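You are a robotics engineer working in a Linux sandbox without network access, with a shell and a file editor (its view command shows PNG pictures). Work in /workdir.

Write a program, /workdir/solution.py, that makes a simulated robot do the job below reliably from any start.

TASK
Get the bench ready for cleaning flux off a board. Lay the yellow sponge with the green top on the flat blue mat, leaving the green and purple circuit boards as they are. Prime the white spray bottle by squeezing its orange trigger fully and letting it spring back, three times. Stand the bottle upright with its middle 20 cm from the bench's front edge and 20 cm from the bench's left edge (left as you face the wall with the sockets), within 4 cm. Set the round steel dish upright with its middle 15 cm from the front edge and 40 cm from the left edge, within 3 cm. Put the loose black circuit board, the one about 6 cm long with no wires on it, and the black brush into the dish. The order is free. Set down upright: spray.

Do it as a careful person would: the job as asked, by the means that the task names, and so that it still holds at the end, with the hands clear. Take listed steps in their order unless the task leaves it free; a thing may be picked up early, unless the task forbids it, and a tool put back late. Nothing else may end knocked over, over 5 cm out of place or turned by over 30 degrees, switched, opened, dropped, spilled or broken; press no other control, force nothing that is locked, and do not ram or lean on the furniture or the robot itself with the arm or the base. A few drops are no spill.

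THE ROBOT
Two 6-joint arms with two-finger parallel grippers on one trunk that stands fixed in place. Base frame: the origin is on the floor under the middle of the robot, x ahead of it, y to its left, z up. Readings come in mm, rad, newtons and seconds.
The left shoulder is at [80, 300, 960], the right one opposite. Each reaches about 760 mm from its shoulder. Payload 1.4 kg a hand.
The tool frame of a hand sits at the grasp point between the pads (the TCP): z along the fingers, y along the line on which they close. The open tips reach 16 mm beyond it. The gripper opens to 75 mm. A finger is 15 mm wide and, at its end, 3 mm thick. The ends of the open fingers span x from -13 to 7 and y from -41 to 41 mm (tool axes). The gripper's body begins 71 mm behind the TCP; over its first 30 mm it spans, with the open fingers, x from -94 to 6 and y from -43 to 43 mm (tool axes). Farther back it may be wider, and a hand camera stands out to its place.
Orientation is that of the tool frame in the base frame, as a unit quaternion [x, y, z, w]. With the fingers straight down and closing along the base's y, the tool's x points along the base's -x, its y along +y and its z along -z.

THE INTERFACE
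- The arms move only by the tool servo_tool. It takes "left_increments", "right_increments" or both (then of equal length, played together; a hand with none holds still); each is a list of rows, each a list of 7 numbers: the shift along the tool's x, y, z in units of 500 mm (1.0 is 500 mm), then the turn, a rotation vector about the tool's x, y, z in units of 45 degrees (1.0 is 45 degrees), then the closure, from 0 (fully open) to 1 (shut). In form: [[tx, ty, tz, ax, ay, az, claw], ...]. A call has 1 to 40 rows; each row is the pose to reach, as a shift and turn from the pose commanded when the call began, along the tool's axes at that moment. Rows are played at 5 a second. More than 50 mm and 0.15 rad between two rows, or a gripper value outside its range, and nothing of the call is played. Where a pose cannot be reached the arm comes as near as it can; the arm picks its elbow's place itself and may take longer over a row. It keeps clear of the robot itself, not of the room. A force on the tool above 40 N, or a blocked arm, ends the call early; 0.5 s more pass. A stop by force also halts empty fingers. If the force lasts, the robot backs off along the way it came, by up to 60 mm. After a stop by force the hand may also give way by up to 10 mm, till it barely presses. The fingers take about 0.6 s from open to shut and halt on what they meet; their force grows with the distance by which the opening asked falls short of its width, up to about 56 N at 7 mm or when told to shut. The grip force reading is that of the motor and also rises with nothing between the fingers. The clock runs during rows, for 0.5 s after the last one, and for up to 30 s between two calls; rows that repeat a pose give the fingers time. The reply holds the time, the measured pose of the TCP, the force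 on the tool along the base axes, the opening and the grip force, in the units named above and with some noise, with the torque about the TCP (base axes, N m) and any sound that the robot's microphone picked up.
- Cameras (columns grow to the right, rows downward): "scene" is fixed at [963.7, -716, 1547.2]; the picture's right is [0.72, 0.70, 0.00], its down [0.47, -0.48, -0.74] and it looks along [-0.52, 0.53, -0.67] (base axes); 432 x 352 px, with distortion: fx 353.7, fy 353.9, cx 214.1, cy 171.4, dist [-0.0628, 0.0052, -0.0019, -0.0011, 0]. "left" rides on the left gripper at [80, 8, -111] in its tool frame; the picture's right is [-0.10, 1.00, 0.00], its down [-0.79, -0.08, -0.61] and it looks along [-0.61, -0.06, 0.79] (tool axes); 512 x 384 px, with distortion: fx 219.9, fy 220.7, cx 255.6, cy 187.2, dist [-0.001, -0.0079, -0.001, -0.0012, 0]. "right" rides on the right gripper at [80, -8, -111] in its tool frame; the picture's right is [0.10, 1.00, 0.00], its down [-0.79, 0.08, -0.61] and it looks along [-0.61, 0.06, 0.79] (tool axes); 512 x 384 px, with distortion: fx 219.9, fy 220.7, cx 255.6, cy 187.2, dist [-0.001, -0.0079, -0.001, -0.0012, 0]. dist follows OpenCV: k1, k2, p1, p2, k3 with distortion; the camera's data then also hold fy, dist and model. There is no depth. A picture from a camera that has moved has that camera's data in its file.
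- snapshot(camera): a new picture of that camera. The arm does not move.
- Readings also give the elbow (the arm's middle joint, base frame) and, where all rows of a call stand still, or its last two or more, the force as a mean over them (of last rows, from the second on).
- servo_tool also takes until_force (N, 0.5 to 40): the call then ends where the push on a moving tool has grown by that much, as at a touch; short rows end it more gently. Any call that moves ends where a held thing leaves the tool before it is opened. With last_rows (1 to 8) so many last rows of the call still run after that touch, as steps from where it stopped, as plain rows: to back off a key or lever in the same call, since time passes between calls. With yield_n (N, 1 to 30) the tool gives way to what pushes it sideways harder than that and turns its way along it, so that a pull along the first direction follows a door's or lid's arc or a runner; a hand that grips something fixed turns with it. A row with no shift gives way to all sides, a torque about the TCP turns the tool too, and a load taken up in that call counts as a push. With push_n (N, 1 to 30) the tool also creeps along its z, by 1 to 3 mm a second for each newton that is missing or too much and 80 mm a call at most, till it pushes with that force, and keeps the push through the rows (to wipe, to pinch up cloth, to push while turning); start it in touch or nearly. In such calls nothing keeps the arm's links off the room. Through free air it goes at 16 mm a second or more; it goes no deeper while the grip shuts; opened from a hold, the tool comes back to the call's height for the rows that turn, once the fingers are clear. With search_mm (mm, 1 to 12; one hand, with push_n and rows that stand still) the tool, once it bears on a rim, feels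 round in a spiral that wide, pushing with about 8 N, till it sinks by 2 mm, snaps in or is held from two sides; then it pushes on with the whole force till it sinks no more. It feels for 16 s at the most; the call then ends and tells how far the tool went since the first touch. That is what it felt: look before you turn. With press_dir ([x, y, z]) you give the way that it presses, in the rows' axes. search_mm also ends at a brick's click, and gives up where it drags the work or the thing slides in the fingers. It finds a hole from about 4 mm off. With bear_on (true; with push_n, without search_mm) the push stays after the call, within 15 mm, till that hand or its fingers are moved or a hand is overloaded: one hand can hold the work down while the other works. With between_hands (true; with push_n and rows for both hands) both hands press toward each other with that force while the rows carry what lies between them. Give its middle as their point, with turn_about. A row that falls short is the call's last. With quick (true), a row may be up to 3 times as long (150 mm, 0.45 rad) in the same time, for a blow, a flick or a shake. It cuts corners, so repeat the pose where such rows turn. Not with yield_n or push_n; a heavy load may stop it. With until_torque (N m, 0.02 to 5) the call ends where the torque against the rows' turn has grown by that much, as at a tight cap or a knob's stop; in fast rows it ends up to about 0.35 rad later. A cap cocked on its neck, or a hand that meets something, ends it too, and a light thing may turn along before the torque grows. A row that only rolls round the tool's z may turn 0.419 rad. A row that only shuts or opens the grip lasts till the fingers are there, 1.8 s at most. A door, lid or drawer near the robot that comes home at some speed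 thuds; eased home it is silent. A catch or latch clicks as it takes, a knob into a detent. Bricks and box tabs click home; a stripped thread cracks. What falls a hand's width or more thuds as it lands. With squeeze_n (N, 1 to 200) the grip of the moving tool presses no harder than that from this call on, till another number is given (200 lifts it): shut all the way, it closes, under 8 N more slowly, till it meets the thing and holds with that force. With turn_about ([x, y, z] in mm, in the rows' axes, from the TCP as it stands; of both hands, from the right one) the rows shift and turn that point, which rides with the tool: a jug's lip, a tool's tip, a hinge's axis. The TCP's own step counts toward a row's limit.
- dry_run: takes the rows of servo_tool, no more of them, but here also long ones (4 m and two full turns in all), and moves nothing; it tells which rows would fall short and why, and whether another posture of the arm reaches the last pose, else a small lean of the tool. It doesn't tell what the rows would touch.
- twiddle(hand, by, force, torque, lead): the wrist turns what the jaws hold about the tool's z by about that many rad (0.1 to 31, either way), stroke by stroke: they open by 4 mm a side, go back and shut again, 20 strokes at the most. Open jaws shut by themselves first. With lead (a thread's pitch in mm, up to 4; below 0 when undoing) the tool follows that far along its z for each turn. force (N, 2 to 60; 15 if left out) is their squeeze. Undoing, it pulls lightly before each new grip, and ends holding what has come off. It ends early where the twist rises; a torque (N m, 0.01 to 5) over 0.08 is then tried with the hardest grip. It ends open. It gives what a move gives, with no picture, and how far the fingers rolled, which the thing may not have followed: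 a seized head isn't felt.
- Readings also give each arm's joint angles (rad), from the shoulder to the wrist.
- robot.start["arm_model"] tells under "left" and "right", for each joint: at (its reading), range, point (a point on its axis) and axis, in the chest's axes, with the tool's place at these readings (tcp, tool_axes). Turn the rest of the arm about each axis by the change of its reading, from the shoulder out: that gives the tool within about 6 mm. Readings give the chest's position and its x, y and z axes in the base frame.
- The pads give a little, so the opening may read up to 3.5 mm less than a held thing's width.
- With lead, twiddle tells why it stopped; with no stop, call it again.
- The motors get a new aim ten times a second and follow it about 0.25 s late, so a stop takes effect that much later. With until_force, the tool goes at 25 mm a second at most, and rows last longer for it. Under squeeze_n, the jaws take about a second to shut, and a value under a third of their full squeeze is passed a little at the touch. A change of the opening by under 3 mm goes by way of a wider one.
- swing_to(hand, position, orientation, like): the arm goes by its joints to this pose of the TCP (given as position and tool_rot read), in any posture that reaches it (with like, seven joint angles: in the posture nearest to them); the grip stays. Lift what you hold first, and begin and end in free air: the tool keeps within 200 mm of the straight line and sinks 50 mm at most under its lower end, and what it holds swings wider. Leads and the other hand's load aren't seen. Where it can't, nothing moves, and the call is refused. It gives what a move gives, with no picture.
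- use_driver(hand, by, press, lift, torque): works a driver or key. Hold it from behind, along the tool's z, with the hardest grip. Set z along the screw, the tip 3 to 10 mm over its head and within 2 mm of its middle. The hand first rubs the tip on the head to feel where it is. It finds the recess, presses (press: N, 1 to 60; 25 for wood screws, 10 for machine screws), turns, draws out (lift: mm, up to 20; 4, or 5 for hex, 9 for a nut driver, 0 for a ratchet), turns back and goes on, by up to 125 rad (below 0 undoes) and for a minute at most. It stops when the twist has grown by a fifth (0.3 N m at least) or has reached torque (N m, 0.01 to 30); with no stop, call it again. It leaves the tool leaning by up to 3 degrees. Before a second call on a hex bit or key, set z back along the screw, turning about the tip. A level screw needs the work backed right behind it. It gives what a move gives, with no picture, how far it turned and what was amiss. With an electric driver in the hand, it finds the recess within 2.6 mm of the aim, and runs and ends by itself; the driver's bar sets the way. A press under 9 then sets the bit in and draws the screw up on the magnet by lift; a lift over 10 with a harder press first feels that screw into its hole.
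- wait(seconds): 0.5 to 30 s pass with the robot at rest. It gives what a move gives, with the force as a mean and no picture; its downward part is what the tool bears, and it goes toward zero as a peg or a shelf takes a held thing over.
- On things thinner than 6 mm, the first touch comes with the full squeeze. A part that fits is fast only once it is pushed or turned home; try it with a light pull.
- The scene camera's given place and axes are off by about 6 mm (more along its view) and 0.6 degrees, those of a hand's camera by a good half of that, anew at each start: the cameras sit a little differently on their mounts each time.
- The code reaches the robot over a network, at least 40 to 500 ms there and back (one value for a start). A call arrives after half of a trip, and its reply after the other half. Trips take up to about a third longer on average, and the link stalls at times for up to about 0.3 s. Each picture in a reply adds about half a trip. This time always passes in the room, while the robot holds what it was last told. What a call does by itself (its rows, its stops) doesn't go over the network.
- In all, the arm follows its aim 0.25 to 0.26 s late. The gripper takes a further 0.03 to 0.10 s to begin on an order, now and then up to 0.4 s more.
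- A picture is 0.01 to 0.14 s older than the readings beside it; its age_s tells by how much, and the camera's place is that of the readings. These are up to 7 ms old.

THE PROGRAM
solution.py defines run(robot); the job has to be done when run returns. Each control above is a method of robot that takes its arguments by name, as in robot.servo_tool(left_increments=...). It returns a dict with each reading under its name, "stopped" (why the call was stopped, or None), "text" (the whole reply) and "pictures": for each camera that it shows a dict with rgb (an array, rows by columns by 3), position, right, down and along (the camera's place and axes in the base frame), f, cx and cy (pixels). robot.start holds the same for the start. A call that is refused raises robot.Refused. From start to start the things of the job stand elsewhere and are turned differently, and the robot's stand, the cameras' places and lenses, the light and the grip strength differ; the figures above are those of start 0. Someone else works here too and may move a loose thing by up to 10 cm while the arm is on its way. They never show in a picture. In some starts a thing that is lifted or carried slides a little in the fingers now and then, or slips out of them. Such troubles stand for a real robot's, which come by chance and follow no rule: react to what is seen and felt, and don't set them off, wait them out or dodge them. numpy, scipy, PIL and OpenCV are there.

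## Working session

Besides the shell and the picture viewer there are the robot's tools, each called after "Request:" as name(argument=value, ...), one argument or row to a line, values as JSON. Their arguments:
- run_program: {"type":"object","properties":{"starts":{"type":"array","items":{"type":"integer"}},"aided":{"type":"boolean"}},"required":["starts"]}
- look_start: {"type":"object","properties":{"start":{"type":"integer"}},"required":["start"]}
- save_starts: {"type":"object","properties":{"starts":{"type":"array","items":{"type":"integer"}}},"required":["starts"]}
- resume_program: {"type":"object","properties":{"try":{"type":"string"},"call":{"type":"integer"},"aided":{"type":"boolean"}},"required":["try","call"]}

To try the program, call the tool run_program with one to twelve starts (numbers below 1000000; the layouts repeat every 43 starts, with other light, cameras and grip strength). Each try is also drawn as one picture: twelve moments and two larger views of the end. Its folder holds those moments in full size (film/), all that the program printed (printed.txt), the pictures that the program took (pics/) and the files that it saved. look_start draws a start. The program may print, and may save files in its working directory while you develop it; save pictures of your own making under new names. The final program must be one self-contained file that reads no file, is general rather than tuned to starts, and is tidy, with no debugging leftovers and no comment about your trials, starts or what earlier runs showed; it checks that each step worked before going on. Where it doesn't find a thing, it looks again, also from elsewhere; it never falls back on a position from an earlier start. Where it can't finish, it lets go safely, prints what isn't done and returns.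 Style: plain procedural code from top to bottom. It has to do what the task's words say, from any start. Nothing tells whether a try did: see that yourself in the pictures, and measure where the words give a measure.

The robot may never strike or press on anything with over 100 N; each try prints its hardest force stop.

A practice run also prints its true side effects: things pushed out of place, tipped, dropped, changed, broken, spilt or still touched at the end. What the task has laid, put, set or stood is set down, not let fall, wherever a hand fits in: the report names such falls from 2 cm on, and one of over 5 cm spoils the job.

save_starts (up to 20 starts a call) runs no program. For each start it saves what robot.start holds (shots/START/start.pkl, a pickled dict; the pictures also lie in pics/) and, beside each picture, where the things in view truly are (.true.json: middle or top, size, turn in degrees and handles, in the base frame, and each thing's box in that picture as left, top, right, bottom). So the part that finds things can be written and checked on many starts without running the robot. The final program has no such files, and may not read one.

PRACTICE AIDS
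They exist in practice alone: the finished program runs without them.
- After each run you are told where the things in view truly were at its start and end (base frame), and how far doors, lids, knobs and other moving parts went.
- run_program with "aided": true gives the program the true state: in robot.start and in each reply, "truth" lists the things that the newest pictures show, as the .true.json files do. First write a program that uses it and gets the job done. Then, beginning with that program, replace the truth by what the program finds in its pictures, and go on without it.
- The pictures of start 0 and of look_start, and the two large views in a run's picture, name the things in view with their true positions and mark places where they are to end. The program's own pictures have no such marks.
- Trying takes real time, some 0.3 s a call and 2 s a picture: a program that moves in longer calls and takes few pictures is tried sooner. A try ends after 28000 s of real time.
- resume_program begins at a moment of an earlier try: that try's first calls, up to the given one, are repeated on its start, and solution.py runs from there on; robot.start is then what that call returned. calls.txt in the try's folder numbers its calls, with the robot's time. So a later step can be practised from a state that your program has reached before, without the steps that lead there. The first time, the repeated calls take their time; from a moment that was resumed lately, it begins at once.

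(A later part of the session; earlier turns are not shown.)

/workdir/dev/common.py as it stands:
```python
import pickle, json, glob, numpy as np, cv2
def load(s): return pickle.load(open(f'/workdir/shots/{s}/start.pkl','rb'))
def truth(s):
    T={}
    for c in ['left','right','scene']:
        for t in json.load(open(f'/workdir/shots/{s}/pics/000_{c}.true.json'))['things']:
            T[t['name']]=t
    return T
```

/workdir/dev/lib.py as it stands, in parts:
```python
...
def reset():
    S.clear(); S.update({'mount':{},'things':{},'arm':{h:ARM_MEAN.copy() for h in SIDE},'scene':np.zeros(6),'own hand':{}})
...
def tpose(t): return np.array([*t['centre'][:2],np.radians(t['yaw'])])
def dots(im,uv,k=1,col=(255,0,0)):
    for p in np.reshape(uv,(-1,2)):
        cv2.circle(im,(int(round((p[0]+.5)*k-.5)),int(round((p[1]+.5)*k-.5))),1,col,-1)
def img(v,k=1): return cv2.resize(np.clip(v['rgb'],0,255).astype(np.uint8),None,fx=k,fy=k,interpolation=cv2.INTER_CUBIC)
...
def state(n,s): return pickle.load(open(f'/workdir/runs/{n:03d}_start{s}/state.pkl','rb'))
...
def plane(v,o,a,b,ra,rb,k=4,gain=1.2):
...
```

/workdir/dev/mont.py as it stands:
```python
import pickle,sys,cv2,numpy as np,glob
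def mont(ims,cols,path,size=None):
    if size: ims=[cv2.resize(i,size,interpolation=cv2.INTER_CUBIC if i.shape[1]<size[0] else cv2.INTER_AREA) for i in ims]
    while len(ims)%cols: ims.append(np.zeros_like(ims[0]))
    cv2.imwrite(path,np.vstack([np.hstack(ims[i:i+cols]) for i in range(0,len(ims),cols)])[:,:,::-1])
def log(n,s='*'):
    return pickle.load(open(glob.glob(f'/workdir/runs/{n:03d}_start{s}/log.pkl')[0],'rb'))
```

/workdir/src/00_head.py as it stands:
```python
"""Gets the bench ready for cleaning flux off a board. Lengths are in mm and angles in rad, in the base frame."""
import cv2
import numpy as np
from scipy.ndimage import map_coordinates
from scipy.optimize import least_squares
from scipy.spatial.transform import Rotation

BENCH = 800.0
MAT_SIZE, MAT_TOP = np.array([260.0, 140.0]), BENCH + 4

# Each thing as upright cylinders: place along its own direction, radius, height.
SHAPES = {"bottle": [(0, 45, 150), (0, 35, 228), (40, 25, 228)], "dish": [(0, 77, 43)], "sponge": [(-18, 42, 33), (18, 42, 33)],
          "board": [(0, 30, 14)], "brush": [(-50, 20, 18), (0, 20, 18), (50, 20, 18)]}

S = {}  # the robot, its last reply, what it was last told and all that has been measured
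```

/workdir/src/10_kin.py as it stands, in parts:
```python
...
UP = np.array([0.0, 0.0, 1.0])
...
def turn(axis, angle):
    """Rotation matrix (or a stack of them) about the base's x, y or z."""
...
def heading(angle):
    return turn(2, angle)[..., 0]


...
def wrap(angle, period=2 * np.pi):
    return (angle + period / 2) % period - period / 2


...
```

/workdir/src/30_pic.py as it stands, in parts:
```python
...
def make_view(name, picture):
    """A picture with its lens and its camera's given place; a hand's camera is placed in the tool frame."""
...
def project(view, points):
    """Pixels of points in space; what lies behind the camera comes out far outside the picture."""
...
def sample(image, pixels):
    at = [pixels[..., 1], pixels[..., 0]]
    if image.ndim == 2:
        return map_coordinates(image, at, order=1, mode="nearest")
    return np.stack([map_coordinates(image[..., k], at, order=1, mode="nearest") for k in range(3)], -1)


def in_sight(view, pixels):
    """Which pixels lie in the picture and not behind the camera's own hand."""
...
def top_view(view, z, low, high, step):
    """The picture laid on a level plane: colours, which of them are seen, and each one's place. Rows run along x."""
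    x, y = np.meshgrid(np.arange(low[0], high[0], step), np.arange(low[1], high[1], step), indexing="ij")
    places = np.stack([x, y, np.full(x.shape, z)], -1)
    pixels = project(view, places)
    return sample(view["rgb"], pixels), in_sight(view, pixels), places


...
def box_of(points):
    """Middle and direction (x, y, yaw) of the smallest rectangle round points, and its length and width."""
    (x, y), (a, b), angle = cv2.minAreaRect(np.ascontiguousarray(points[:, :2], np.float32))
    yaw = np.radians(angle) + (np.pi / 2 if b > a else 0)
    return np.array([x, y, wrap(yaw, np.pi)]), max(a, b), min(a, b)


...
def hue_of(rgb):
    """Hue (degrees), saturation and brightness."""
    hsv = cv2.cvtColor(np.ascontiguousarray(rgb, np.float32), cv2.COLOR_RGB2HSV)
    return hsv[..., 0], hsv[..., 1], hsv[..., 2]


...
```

View /workdir/dev/a.png

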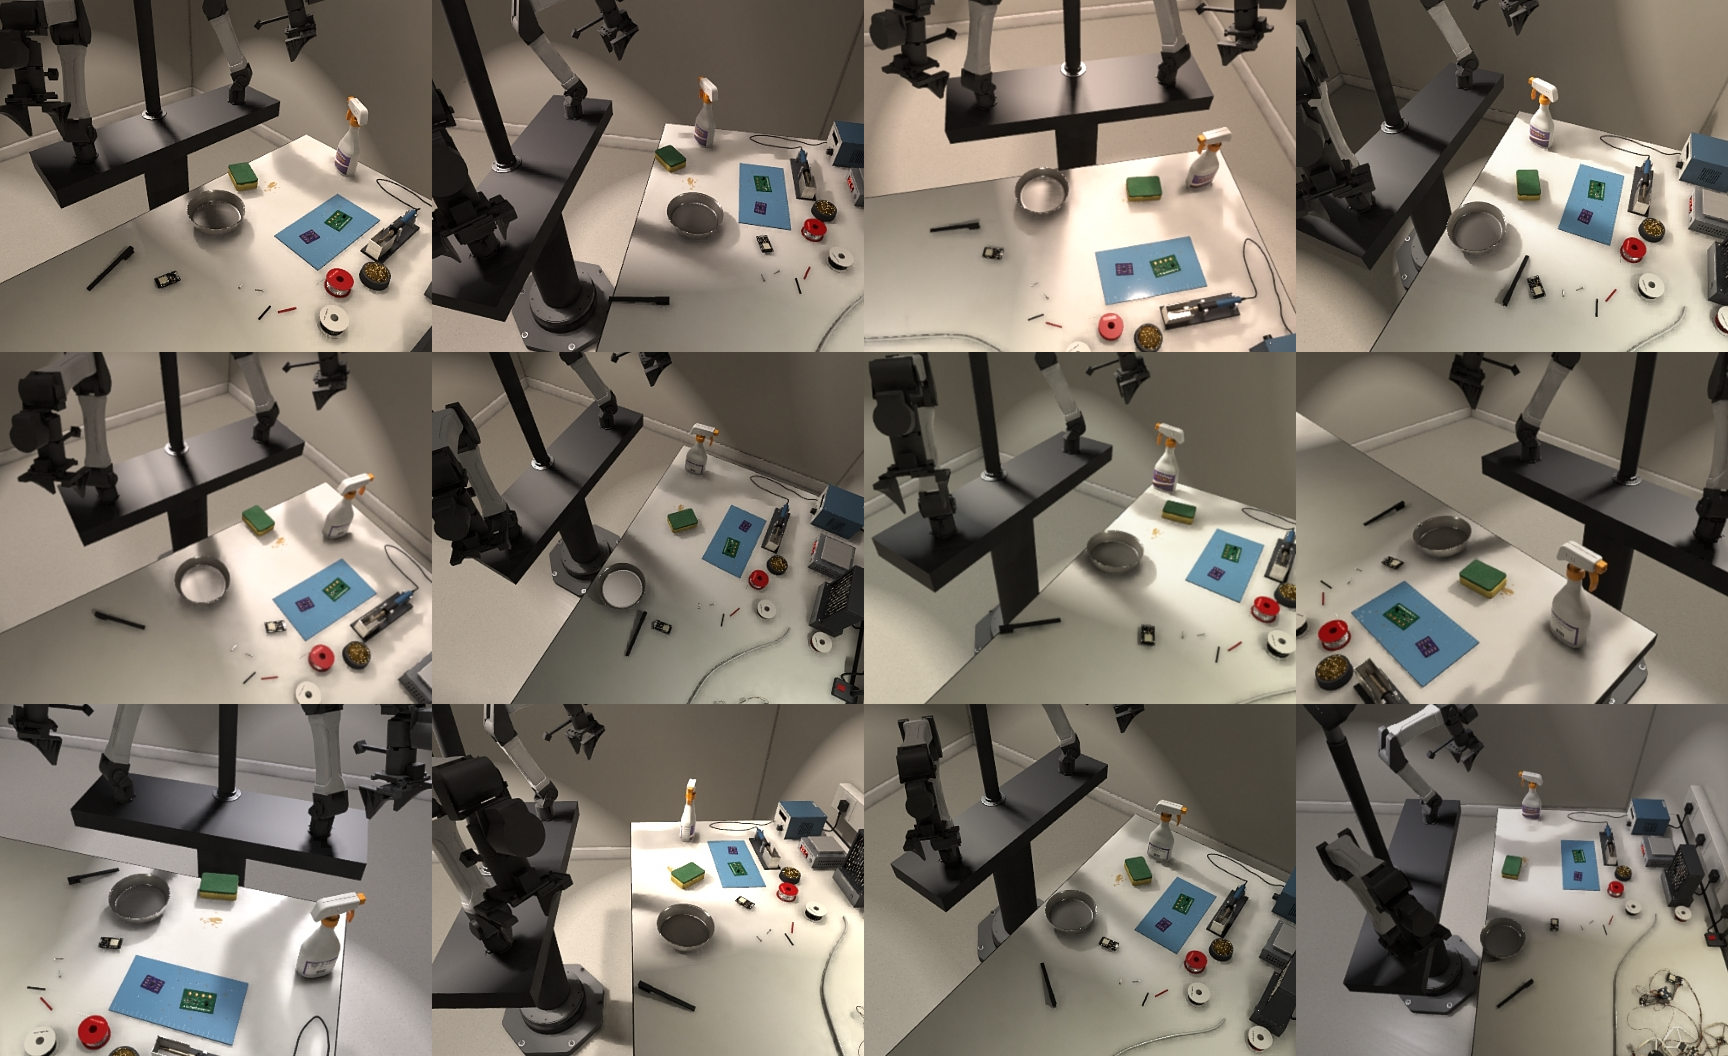

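View /workdir/dev/b.png

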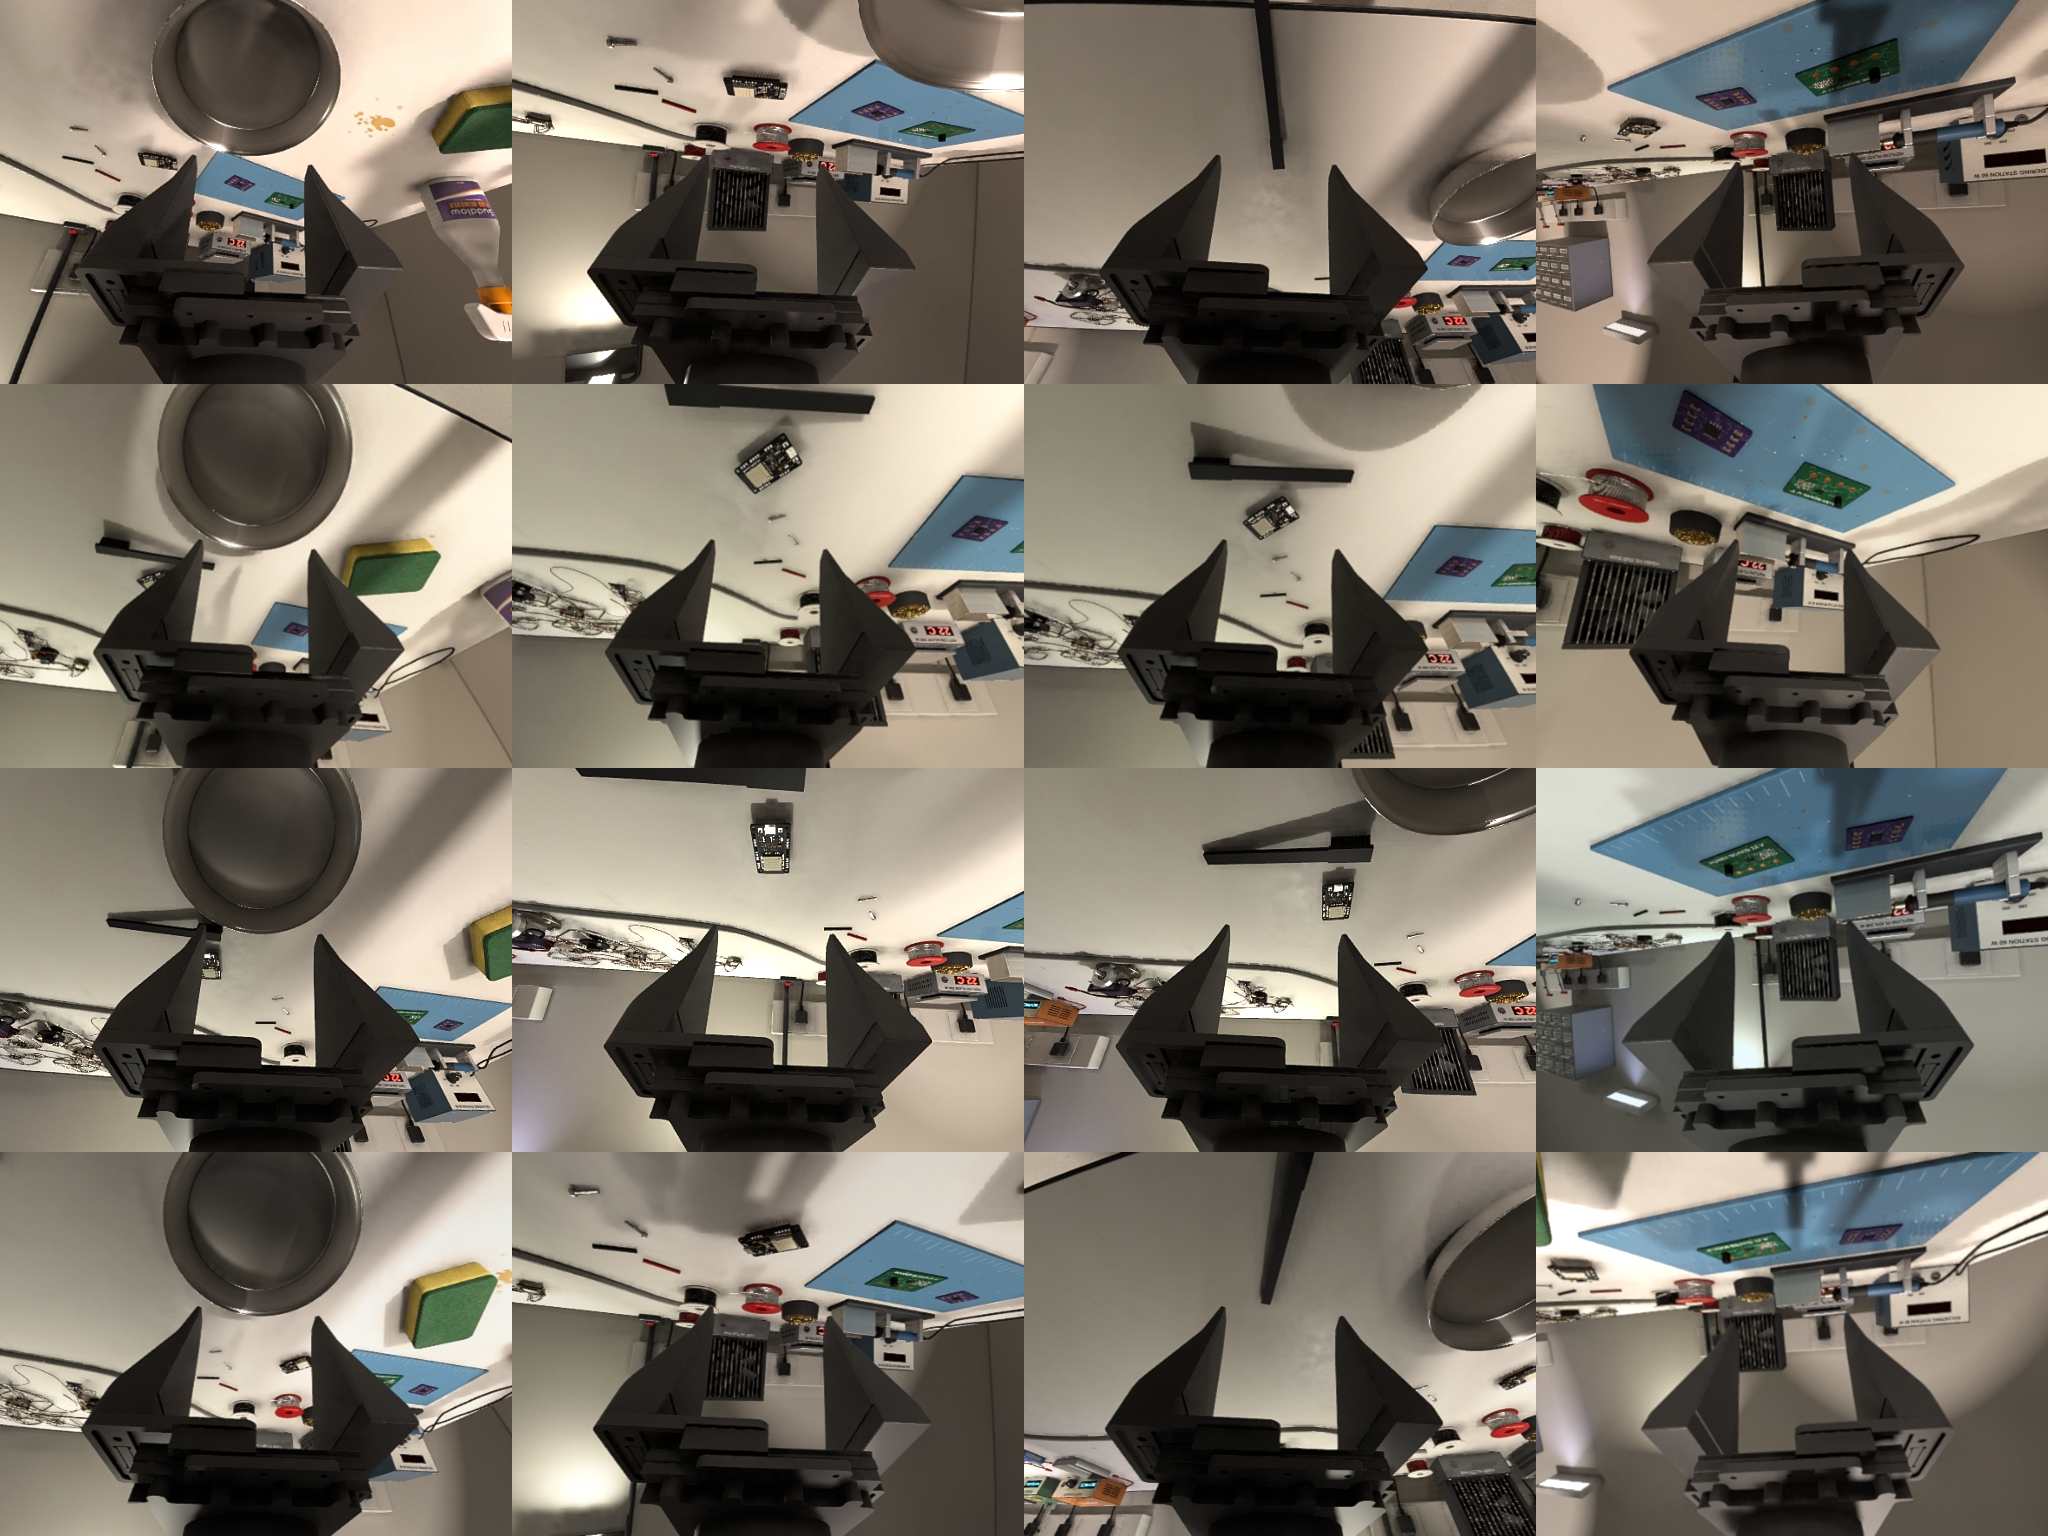

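```bash
cd /workdir; sed -i 's/from scipy.optimize import least_squares/from scipy.optimize import least_squares, minimize/' src/00_head.py
cat > src/50_things.py <<'E'
# ---------------------------------------------------------------- finding things


def prism(outline, width):
    """A convex part from its side outline (along, height) and its width."""
    return np.array([(x, side * width / 2, BENCH + z) for x, z in outline for side in (-1, 1)], float)


def block(x0, x1, width, z0, z1):
    return prism([(x0, z0), (x1, z0), (x1, z1), (x0, z1)], width)


def drum(radius, z0, z1):
    return np.vstack([radius * heading(np.arange(12) * np.pi / 6) + (BENCH + z) * UP for z in (z0, z1)])


# Each thing as convex parts, with how much each part shows the thing's colour; then its length, width and height from above.
MODELS = {
    "bottle": ([(drum(16, 163, 183), 1), (drum(10.5, 183, 196), 1), (block(45, 58, 16, 209, 225), 1),
                (prism([(33, 202), (40, 203), (47, 178), (40, 177)], 13), 1), (prism([(40, 177), (47, 178), (45, 157), (39, 157)], 13), 1),
                (prism([(-33, 212), (-26, 222), (5, 224), (5, 196), (-18, 194)], 22), 0), (prism([(5, 224), (44, 226), (44, 208), (5, 196)], 22), 0),
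                (prism([(-38, 184), (-33, 212), (-18, 194)], 20), 0), (drum(13, 138, 163), 0)], 36, 36, 173),
    "sponge": ([(block(-45, 45, 54, 25, 32), 1), (block(-42, 42, 60, 25, 32), 1)], 90, 60, 30),
    "board": ([(block(-26, 26, 28, 7, 11), 1)], 52, 29, 9),
    "brush": ([(prism([(-68, 0), (-68, 5), (66, 21), (67, 16)], 10), 1), (prism([(37, 0), (68, 2), (66, 21), (35, 17)], 11), 1)], 136, 14, 10),
    "green": ([(block(-35, 35, 46, 4, 7), 1)], 70, 46, 6),
    "purple": ([(block(-22, 22, 32, 4, 6), 1)], 44, 32, 6)}
SURE = {"bottle": 0.55, "sponge": 0.8, "board": 0.6, "brush": 0.62, "green": 0.7, "purple": 0.6, "dish": 0.4}
RIM, RIM_TOP, FLOOR = 73.5, BENCH + 42, 60.0


def ramp(values, low, high):
    return np.clip((values - low) / (high - low), 0, 1)


def colour_of(name, view):
    """How much each pixel shows the colour of a thing, from 0 to 1."""
    rgb = view["rgb"]
    hue, saturation, value = hue_of(rgb)
    pale = rgb[(saturation < 0.35) & (value > 60) & (value < 240)]
    hue, saturation, value = hue_of(rgb * (pale.mean() / pale.mean(0)) if len(pale) > 500 else rgb)
    if name in ("board", "brush"):
        size = 2 * int(view["K"][0, 0] * (35 / 800 if view["name"] == "scene" else 35 / 160)) + 1
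        around = cv2.morphologyEx(cv2.blur(value, (3, 3)), cv2.MORPH_CLOSE, np.ones((size, size), np.uint8))
        return ramp(value / (around + 1), 0.6, 0.35) * ramp(saturation * value, 45, 25)
    middle, spread, least = {"bottle": (31, 13, 0.4), "sponge": (130, 45, 0.2), "green": (135, 35, 0.2), "purple": (270, 35, 0.15)}[name]
    return ramp(np.abs(hue - middle), spread + 6, spread) * ramp(saturation, least, least + 0.25) * ramp(value, 15, 30)


def placed(points, pose, lift=0.0):
    return points @ turn(2, pose[2]).T + [pose[0], pose[1], lift]


def matcher(name, view, colour, near):
    """A function that tells how well the thing, at a pose close to this one, covers its colour in the picture (0 to 1)."""
    parts = MODELS[name][0]
    lift = MAT_TOP - BENCH if name in ("sponge", "board", "brush") and on_mat(near) else 0.0
    around = placed(np.vstack([part for part, _ in parts]), near, lift)
    around = project(view, np.vstack([around + 16 * way for way in heading(np.arange(8) * np.pi / 4)]
                                     + [placed(drum(60, 157, 225), near)] * (name == "bottle")))
    corner, step = around.min(0), np.sqrt(np.prod(np.ptp(around, axis=0))) / 130 + 1e-3
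    columns, rows = np.clip(np.ptp(around, axis=0) / step, 8, 500).astype(int)
    pixels = corner + step * np.stack(np.meshgrid(np.arange(columns), np.arange(rows)), -1)
    window = cv2.fillConvexPoly(np.zeros((rows, columns), np.uint8), cv2.convexHull(((around - corner) / step).astype(np.int32)), 1)
    seen = window * in_sight(view, pixels)
    shown = sample(colour, pixels) * seen
    if name == "board":
        shown = cv2.morphologyEx(shown, cv2.MORPH_CLOSE, cv2.getStructuringElement(cv2.MORPH_ELLIPSE, (27, 27))) * seen
    blur = max(0.7 / step, 1.0)

    def match(pose):
        canvas = np.zeros((rows, columns), np.uint8)
        solids = [(placed(part, pose, lift), shade) for part, shade in parts]
        for points, shade in sorted(solids, key=lambda solid: -np.linalg.norm(solid[0].mean(0) - view["place"])):
            hull = cv2.convexHull(np.round(16 * (project(view, points) - corner) / step).clip(-30000, 30000).astype(np.int32))
            cv2.fillConvexPoly(canvas, hull, 255 * shade, cv2.LINE_8, 4)
        drawn = cv2.GaussianBlur(canvas.astype(np.float32) / 255, (0, 0), blur)
        whole, drawn = (drawn ** 2).sum(), drawn * seen
        return 2 * (drawn * shown).sum() / (max((drawn ** 2).sum(), 0.7 * whole) + (shown ** 2).sum() + 1)

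    return match


def rim_matcher(view):
    """As matcher, for the dish: how sharply its rim and the edge of its floor stand out."""
    gray = cv2.GaussianBlur(np.log(view["rgb"].mean(2) + 15), (0, 0), 0.8)
    slope = np.stack([cv2.Sobel(gray, cv2.CV_32F, 1, 0) / 8, cv2.Sobel(gray, cv2.CV_32F, 0, 1) / 8])
    slope /= np.hypot(*slope) + 0.02
    turned = [cv2.GaussianBlur(image, (0, 0), 0.7) for image in (slope[0] ** 2 - slope[1] ** 2, 2 * slope[0] * slope[1])]
    ring = heading(np.arange(90) * np.pi / 45)

    def match(pose):
        pixels = project(view, pose[..., None, :] * [1, 1, 0] + RIM * ring + RIM_TOP * UP)
        tangent = np.roll(pixels, 1, -2) - np.roll(pixels, -1, -2)
        angle = 2 * np.arctan2(tangent[..., 1], tangent[..., 0])
        seen = in_sight(view, pixels)
        across = -np.cos(angle) * sample(turned[0], pixels) - np.sin(angle) * sample(turned[1], pixels)
        return (np.sign(across) * np.sqrt(np.abs(across)) * seen).sum(-1) / np.maximum(seen.sum(-1), 60)

    return match


def polish(match, pose, reach):
    """The pose near this one that matches best, and its match."""
    simplex = pose + reach * np.array([[0, 0, 0], [1, 0, 0], [0, 1, 0], [0, 0, 0.03]])
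    best = minimize(lambda x: -match(x), pose, method="Nelder-Mead", options={"initial_simplex": simplex, "xatol": 0.1, "fatol": 1e-3, "maxfev": 120})
    return best.x, -best.fun


def on_mat(pose, margin=0.0):
    return "mat" in S and (np.abs((pose[:2] - S["mat"][:2]) @ turn(2, S["mat"][2])[:2, :2]) < MAT_SIZE / 2 - margin).all()


def work_area(places):
    """Which places lie on the free part of the bench."""
    if "bench" not in S:
        return np.ones(places.shape[:-1], bool)
    back = (places[..., :2] - S["bench"][:2]) @ heading(S["bench"][2])[:2]
    return (back > -5) & (back < 430)


def peaks(score, count, apart):
    found = []
    for _ in range(count):
        row, column = np.unravel_index(score.argmax(), score.shape)
        found.append((row, column))
        score = score.copy()
        score[max(row - apart, 0):row + apart, max(column - apart, 0):column + apart] = -1
    return found


def guesses(name, view, colour, low, high):
    """Rough poses at which a patch of the thing's colour and size lies."""
    _, length, width, height = MODELS[name]
    flat, seen, places = top_view(dict(view, rgb=colour), BENCH + height, np.subtract(low, 90), np.add(high, 90), 3.0)
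    flat = (flat * seen).astype(np.float32)
    offsets = np.stack(np.meshgrid(*[np.arange(-81, 82, 3.0)] * 2, indexing="ij"), -1)
    yaws = np.arange(1 if name == "bottle" else 18) * np.pi / 18
    scores = []
    for yaw in yaws:
        out = (np.abs(offsets @ turn(2, yaw)[:2, :2]) - [length / 2, width / 2]).max(-1)
        inner, outer = (out < 0).astype(np.float32), (out < 12).astype(np.float32)
        scores.append(2 * cv2.filter2D(flat, -1, inner) / (inner.sum() + cv2.filter2D(flat, -1, outer)))
    best = np.max(scores, 0) * work_area(places) * ((places[..., :2] >= low) & (places[..., :2] <= high)).all(-1)
    return [np.r_[places[at][:2], yaws[np.argmax(scores, 0)[at]]] for at in peaks(best, 4, 10) if best[at] > 0.25]


def locate(name, view, near=None, within=130.0):
    """The pose (x, y, yaw) of a thing in one picture and how well it matches; or None."""
    low, high = ((250, -750), (850, 600)) if near is None else (near[:2] - within, near[:2] + within)
    found = []
    if name == "dish":
        match = rim_matcher(view)
        poses = np.stack(np.meshgrid(np.arange(low[0], high[0], 3.0), np.arange(low[1], high[1], 3.0), [0.0], indexing="ij"), -1)[:, :, 0]
        score = np.array([match(row) for row in poses]) * work_area(poses)
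        found = [polish(match, poses[at], 2.0) for at in peaks(score, 4, 3)]
    else:
        colour = colour_of(name, view)
        for guess in guesses(name, view, colour, low, high):
            match = matcher(name, view, colour, guess)
            turns = {"bottle": np.arange(8) * np.pi / 4, "brush": [0, np.pi]}.get(name, [0])
            tries = sorted([guess + [0, 0, angle] for angle in turns], key=match)[-3:]
            pose = max([polish(match, pose, 6.0) for pose in tries], key=lambda entry: entry[1])[0]
            found.append(polish(matcher(name, view, colour, pose), pose, 2.0))
    return max([entry for entry in found if entry[1] > SURE[name] * S.get("lax", 1)], key=lambda entry: entry[1], default=None)


E
cd dev; cat >> lib.py <<'E'
NAMES={"bottle":"flux remover spray","dish":"parts dish","board":"spare controller board","brush":"flux brush","sponge":"sponge","green":"green power board","purple":"purple pasted board"}
def tp(T,n):
    t=T.get(NAMES[n])
    if t is None: return None
    c=np.array(t['centre'][:2]);a=np.radians(t.get('yaw',0))
    if n=='bottle': a+=np.pi;c=c-10*heading(a)[:2]
    if n=='sponge': a=box_of(np.array(t['corners']))[0][2]
    return np.r_[c,a]
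def perr(n,p,t):
    d=p-t;d[2]=0 if n=='dish' else np.degrees(wrap(d[2],2*np.pi if n in('bottle','brush') else np.pi));return d
def draw(im,v,n,pose,k=1):
    if n=='dish': dots(im,project(v,np.r_[pose[:2],RIM_TOP]+RIM*heading(np.arange(40)*np.pi/20)),k);return
    for part,sh in MODELS[n][0]:
        h=cv2.convexHull(np.round(((project(v,placed(part,pose))+.5)*k-.5)*4).astype(np.int32));cv2.polylines(im,[h],True,(255,0,0) if sh else (0,0,255),1,cv2.LINE_AA,2)
def use(n,s):
    L=log(n,s);st=state(n,s);reset();S.update(st);return L
def mk(e):
    S['reply']=e['reply'];return make_view(e['name'],e['pic'])
E
cat > t2.py <<'E'
from lib import *
for s in [1,4,7,10,12,16,17,18,20,22,24,27]:
    L=use(7,s);T=truth(s);S['lax']=0.3
    for e in L: T.update({t['name']:t for t in e['truth'] or []})
    off=np.r_[(S['mat']-tpose(T['blue heat-proof board']))[:2],0]
    v=mk(L[-1]);line=f'{s:2d} '
    for n in NAMES:
        t0=time.time();r=locate(n,v);t=tp(T,n)
        line+=f'| {n} '+('None' if r is None else (str(perr(n,r[0],t+off).round(0)) if t is not None else '?')+f' {r[1]:.2f} {time.time()-t0:.1f}s')
    print(line)
E
python3 t2.py
```

```text
 1 | bottle [-3.  2. -5.] 0.93 1.5s| dish [-1. -1.  0.] 0.70 2.2s| board [-1. -0.  1.] 0.97 1.4s| brush [-4.  2.  0.] 0.98 1.5s| sponge [-1.  2. -1.] 0.89 1.3s| green [-317.  -53.   65.] 0.91 1.3s| purple [-1.  1. -3.] 0.93 1.3s
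 4 | bottle [-4.  1. -5.] 0.93 1.7s| dish [-3. -1.  0.] 0.77 2.3s| board [-0. -3. -0.] 0.97 1.3s| brush [-3. -3.  1.] 0.92 1.4s| sponge [-1. -0.  1.] 0.90 1.3s| green [-297.   84.   40.] 0.91 1.3s| purple [-0.  1. -1.] 0.93 1.3s
 7 | bottle [-3. -1.  5.] 0.82 0.9s| dish [-1. -1.  0.] 0.80 2.2s| board [-2. -2.  2.] 0.89 1.2s| brush [-3. -2.  0.] 0.98 1.5s| sponge [-1.  0. -2.] 0.79 1.3s| green [-245.   14.  -11.] 0.83 1.2s| purple [-1.  1.  2.] 0.84 1.0s
10 | bottle [-3.  0. -2.] 0.93 1.7s| dish [-4.  4.  0.] 0.67 2.2s| board [-1. -1. -0.] 0.94 1.4s| brush [-1.  2. -1.] 0.97 1.6s| sponge [-1. -1. -2.] 0.86 1.3s| green [-194.  -46.   22.] 0.87 1.3s| purple [0. 0. 3.] 0.91 1.2s
12 | bottle [-0.  3.  4.] 0.79 0.9s| dish [ 1. -1.  0.] 0.82 2.2s| board [-132.  340.    4.] 0.83 1.3s| brush [-3.  0. -1.] 0.98 1.5s| sponge [-0.  1. -1.] 0.86 1.3s| green [-326.  -30.   87.] 0.89 1.3s| purple [-1.  0.  4.] 0.87 1.1s
16 | bottle [ 1. -0.  1.] 0.92 1.3s| dish [0. 4. 0.] 0.74 2.2s| board [-72. -12. -86.] 0.85 1.3s| brush [-4.  0.  1.] 0.91 1.5s| sponge [-0.  0.  0.] 0.93 1.4s| green [-201.   23.  -44.] 0.93 1.4s| purple [-0.  1.  3.] 0.91 1.2s
17 | bottle [-5.  3. -3.] 0.91 1.9s| dish [ 21. -42.   0.] 0.68 2.4s| board [-0. -2. -1.] 0.89 1.3s| brush [-2. -0. -1.] 0.92 1.5s| sponge [-1.  1.  1.] 0.81 1.4s| green [-205.  122.  -88.] 0.88 1.3s| purple [-1.  2.  1.] 0.86 1.3s
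18 | bottle [-1.  4. -2.] 0.91 1.3s| dish [-1. -1.  0.] 0.81 2.3s| board [ 1.  2. -1.] 0.94 1.3s| brush [-1. -1.  1.] 0.98 1.5s| sponge [-0. -0.  1.] 0.91 1.3s| green [-212.   30.    5.] 0.89 1.3s| purple [-1. -1. -0.] 0.90 1.2s
20 | bottle [-1.  1.  2.] 0.86 1.4s| dish [-2. -0.  0.] 0.80 2.3s| board [-0.  0. -3.] 0.93 1.3s| brush [-2.  0. -2.] 0.98 1.5s| sponge [-2. -0. -0.] 0.91 1.3s| green [-339.  -58.    5.] 0.88 1.3s| purple [-1. -0. -2.] 0.89 1.1s
22 | bottle [-4. -3.  4.] 0.90 1.8s| dish [ 1. -3.  0.] 0.82 2.2s| board [-0. -2.  2.] 0.98 1.3s| brush [ 3. -4. -0.] 0.92 1.4s| sponge [ 1. -2. -0.] 0.82 1.4s| green [-169.  -15.  -57.] 0.87 1.3s| purple [  0.   2. -10.] 0.86 1.1s
24 | bottle [ 0. -1.  3.] 0.92 1.3s| dish [ 2. -5.  0.] 0.74 2.2s| board [ 1. -2. -0.] 0.97 1.4s| brush [ 1.  0. -0.] 0.97 1.5s| sponge [-0. -0.  1.] 0.93 1.3s| green [-193.   49.   49.] 0.93 1.3s| purple [-0.  1.  2.] 0.91 1.1s
27 | bottle [-3.  1.  2.] 0.81 0.9s| dish [-1. -1.  0.] 0.77 2.2s| board [-2. -1. -3.] 0.89 1.3s| brush [-3. -2.  1.] 0.98 1.5s| sponge [ 0. -1.  2.] 0.89 1.4s| green [-268.  -68.  -14.] 0.94 1.3s| purple [-0.  2. -4.] 0.85 1.2s
```

```bash
cd /workdir/dev; cat > t2.py <<'E'
from lib import *
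ims=[]
for s,n in [(12,'board'),(16,'board'),(17,'dish'),(7,'sponge')]:
    L=use(7,s);T=truth(s);S['lax']=0.3
    v=mk(L[-1]);r=locate(n,v);im=img(v,3);draw(im,v,n,r[0],3)
    c=colour_of(n if n!='dish' else 'brush',v);cm=cv2.resize((np.dstack([c]*3)*255).astype(np.uint8),None,fx=3,fy=3,interpolation=cv2.INTER_NEAREST)
    u,w=np.round(project(v,np.r_[tp(T,n)[:2],810])*3).astype(int);u=np.clip(u,250,1296-250);w=np.clip(w,200,1056-200)
    ims.append(np.vstack([im[w-200:w+200,u-250:u+250],cm[w-200:w+200,u-250:u+250]]))
    if n!='dish':print(guesses(n,v,c,(250,-750),(850,600)),tp(T,n))
mont(ims,4,'a.png')
E
python3 t2.py
```

```text
[array([ 397.  , -201.  ,    1.92]), array([550.  , 267.  ,   1.22]), array([538.  , 234.  ,   0.87]), array([ 457., -117.,    0.])] [675.   -93.     1.15]
[array([ 427. , -216. ,    0.7]), array([ 571.  , -333.  ,    1.75]), array([ 406.  , -327.  ,    0.52]), array([ 457.  , -204.  ,    0.17])] [ 645.   -326.     -3.04]
[array([448. , 129. ,   1.4]), array([451.  , 159.  ,   1.57]), array([448.  ,  96.  ,   1.57]), array([685.  , 111.  ,   1.57])] [445.   123.     1.46]
```

View /workdir/dev/a.png

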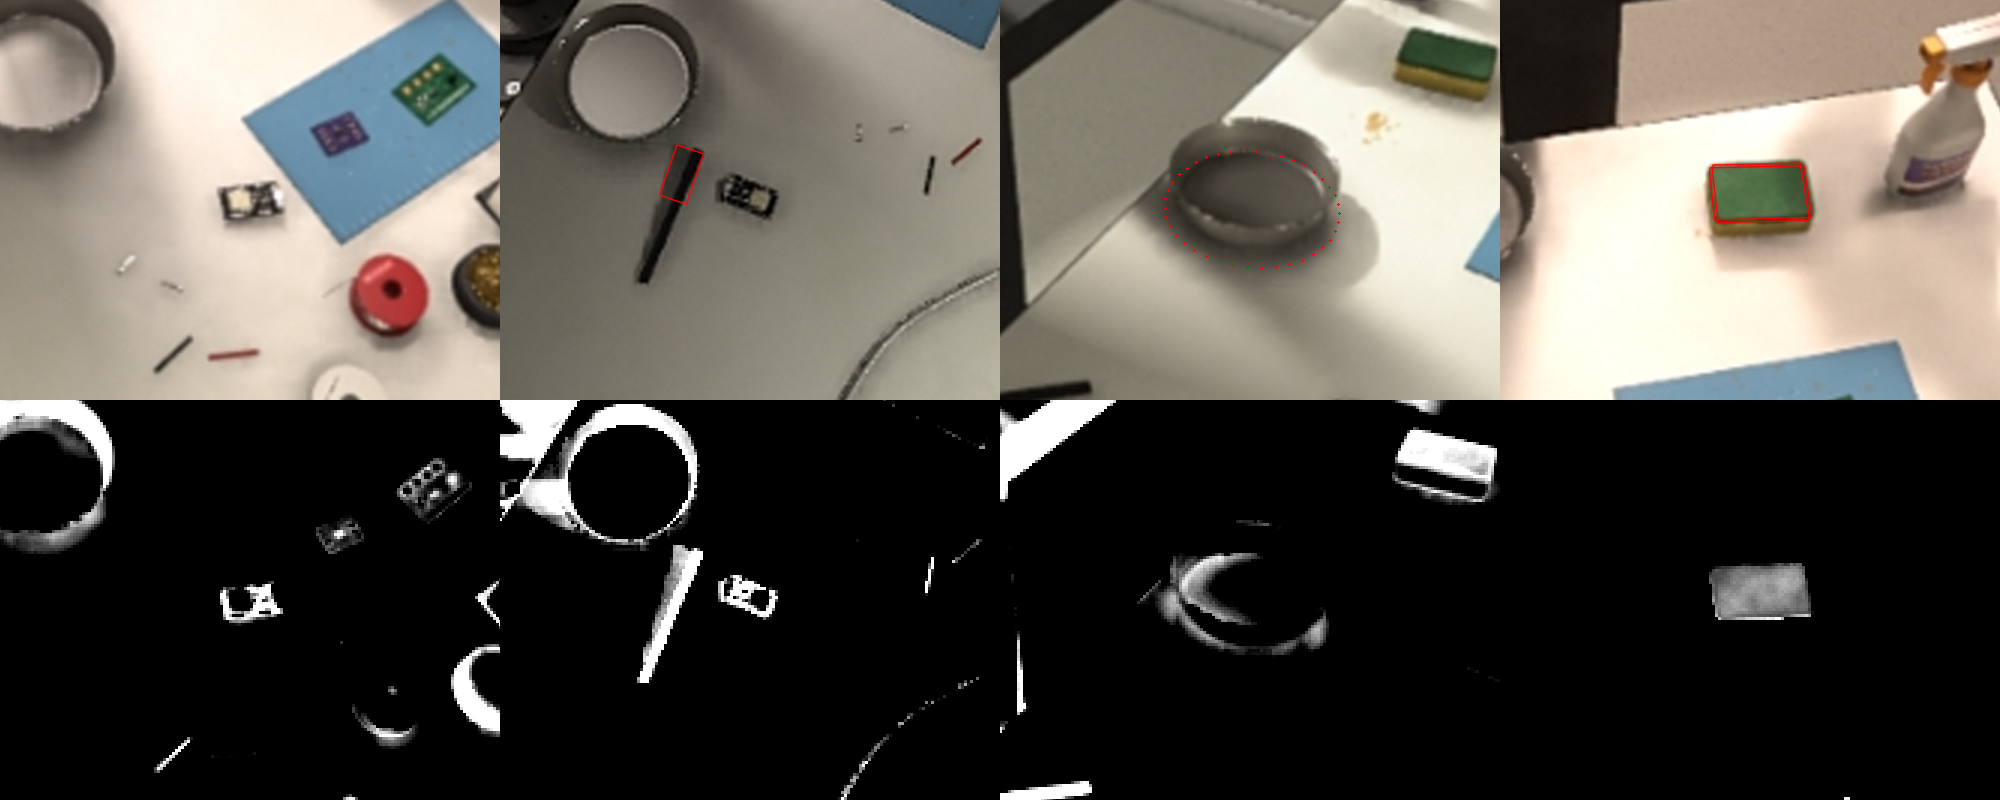

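```bash
cd /workdir/dev; cat > t2.py <<'E'
from lib import *
ims=[];ims2=[]
X,Y=np.eye(3)[:2]
for s in [10,22]:
    L=use(7,s);T=truth(s);S['lax']=0.3
    v=mk([e for e in L if e['tag']=='dish'][0]);r=locate('dish',v,tp(T,'dish'),30);print(r)
    for z in (842,802): ims.append(plane(v,np.r_[r[0][:2],z],X,Y,(-90,90),(-90,90),2.7,1.6))
for s in [10,22,1,27]:
    L=use(7,s);T=truth(s);S['lax']=0.3
    v=mk([e for e in L if e['tag']=='sponge'][0]);r=locate('sponge',v,tp(T,'sponge'),30);print(r)
    ims2.append(plane(v,np.r_[r[0][:2],832],heading(r[0][2]),heading(r[0][2]+np.pi/2),(-60,60),(-60,60),4.05,1.3))
    c=sample(v['rgb'],project(v,np.array([np.r_[r[0][:2],832]])));print(hue_of(c[None]))
mont([cv2.resize(i,(486,486)) for i in ims+ims2],4,'a.png')
for s in [1,4,7,10,12,16,17,18,20,22,24,27]:
    L=use(7,s);T=truth(s);v=mk(L[-1]);rgb=v['rgb']
    hue, saturation, value = hue_of(rgb);pale = rgb[(saturation < 0.35) & (value > 60) & (value < 240)];w=pale.mean()/pale.mean(0)
    off=np.r_[(S['mat']-tpose(T['blue heat-proof board']))[:2],0]
    print(s,w,[np.ravel(hue_of((sample(rgb,project(v,np.array([np.r_[(tp(T,n)+off)[:2],z]])))*w)[None])) for n,z in (('sponge',832),)])
E
python3 t2.py
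```

```text
(array([ 365.54, -243.48,   -0.26]), np.float64(0.7225172981668937))
(array([ 518.8 , -233.44,    0.13]), np.float64(0.8101882998533995))
(array([433.67, -46.06,   1.98]), np.float64(0.927117645740509))
(array([[112.93]], dtype=float32), array([[0.39]], dtype=float32), array([[70.03]], dtype=float32))
(array([554.76,  -5.52,   0.61]), np.float64(0.895392656326294))
(array([[116.3]], dtype=float32), array([[0.34]], dtype=float32), array([[83.65]], dtype=float32))
(array([383.84,  38.07,   2.74]), np.float64(0.9237270355224609))
(array([[109.8]], dtype=float32), array([[0.4]], dtype=float32), array([[80.7]], dtype=float32))
(array([411.86,  88.97,   1.4 ]), np.float64(0.9181764125823975))
(array([[129.16]], dtype=float32), array([[0.35]], dtype=float32), array([[109.99]], dtype=float32))
1 [0.91 0.99 1.12] [array([135.73,   0.37,  96.44], dtype=float32)]
4 [0.91 1.   1.11] [array([135.09,   0.38,  54.1 ], dtype=float32)]
7 [0.91 1.   1.11] [array([129.76,   0.35, 109.87], dtype=float32)]
10 [0.93 0.99 1.1 ] [array([134.48,   0.34, 103.19], dtype=float32)]
12 [0.92 1.   1.1 ] [array([135.52,   0.38, 104.3 ], dtype=float32)]
16 [0.93 0.99 1.1 ] [array([136.59,   0.4 ,  65.58], dtype=float32)]
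17 [0.94 0.97 1.11] [array([132.08,   0.38,  69.03], dtype=float32)]
18 [0.93 0.99 1.1 ] [array([134.5 ,   0.38,  85.28], dtype=float32)]
20 [0.97 1.   1.04] [array([138.29,   0.39, 101.71], dtype=float32)]
22 [0.93 0.99 1.1 ] [array([134.2 ,   0.35, 127.86], dtype=float32)]
24 [0.94 0.98 1.1 ] [array([137.33,   0.41,  73.94], dtype=float32)]
27 [0.95 0.99 1.07] [array([140.39,   0.4 ,  89.52], dtype=float32)]
```

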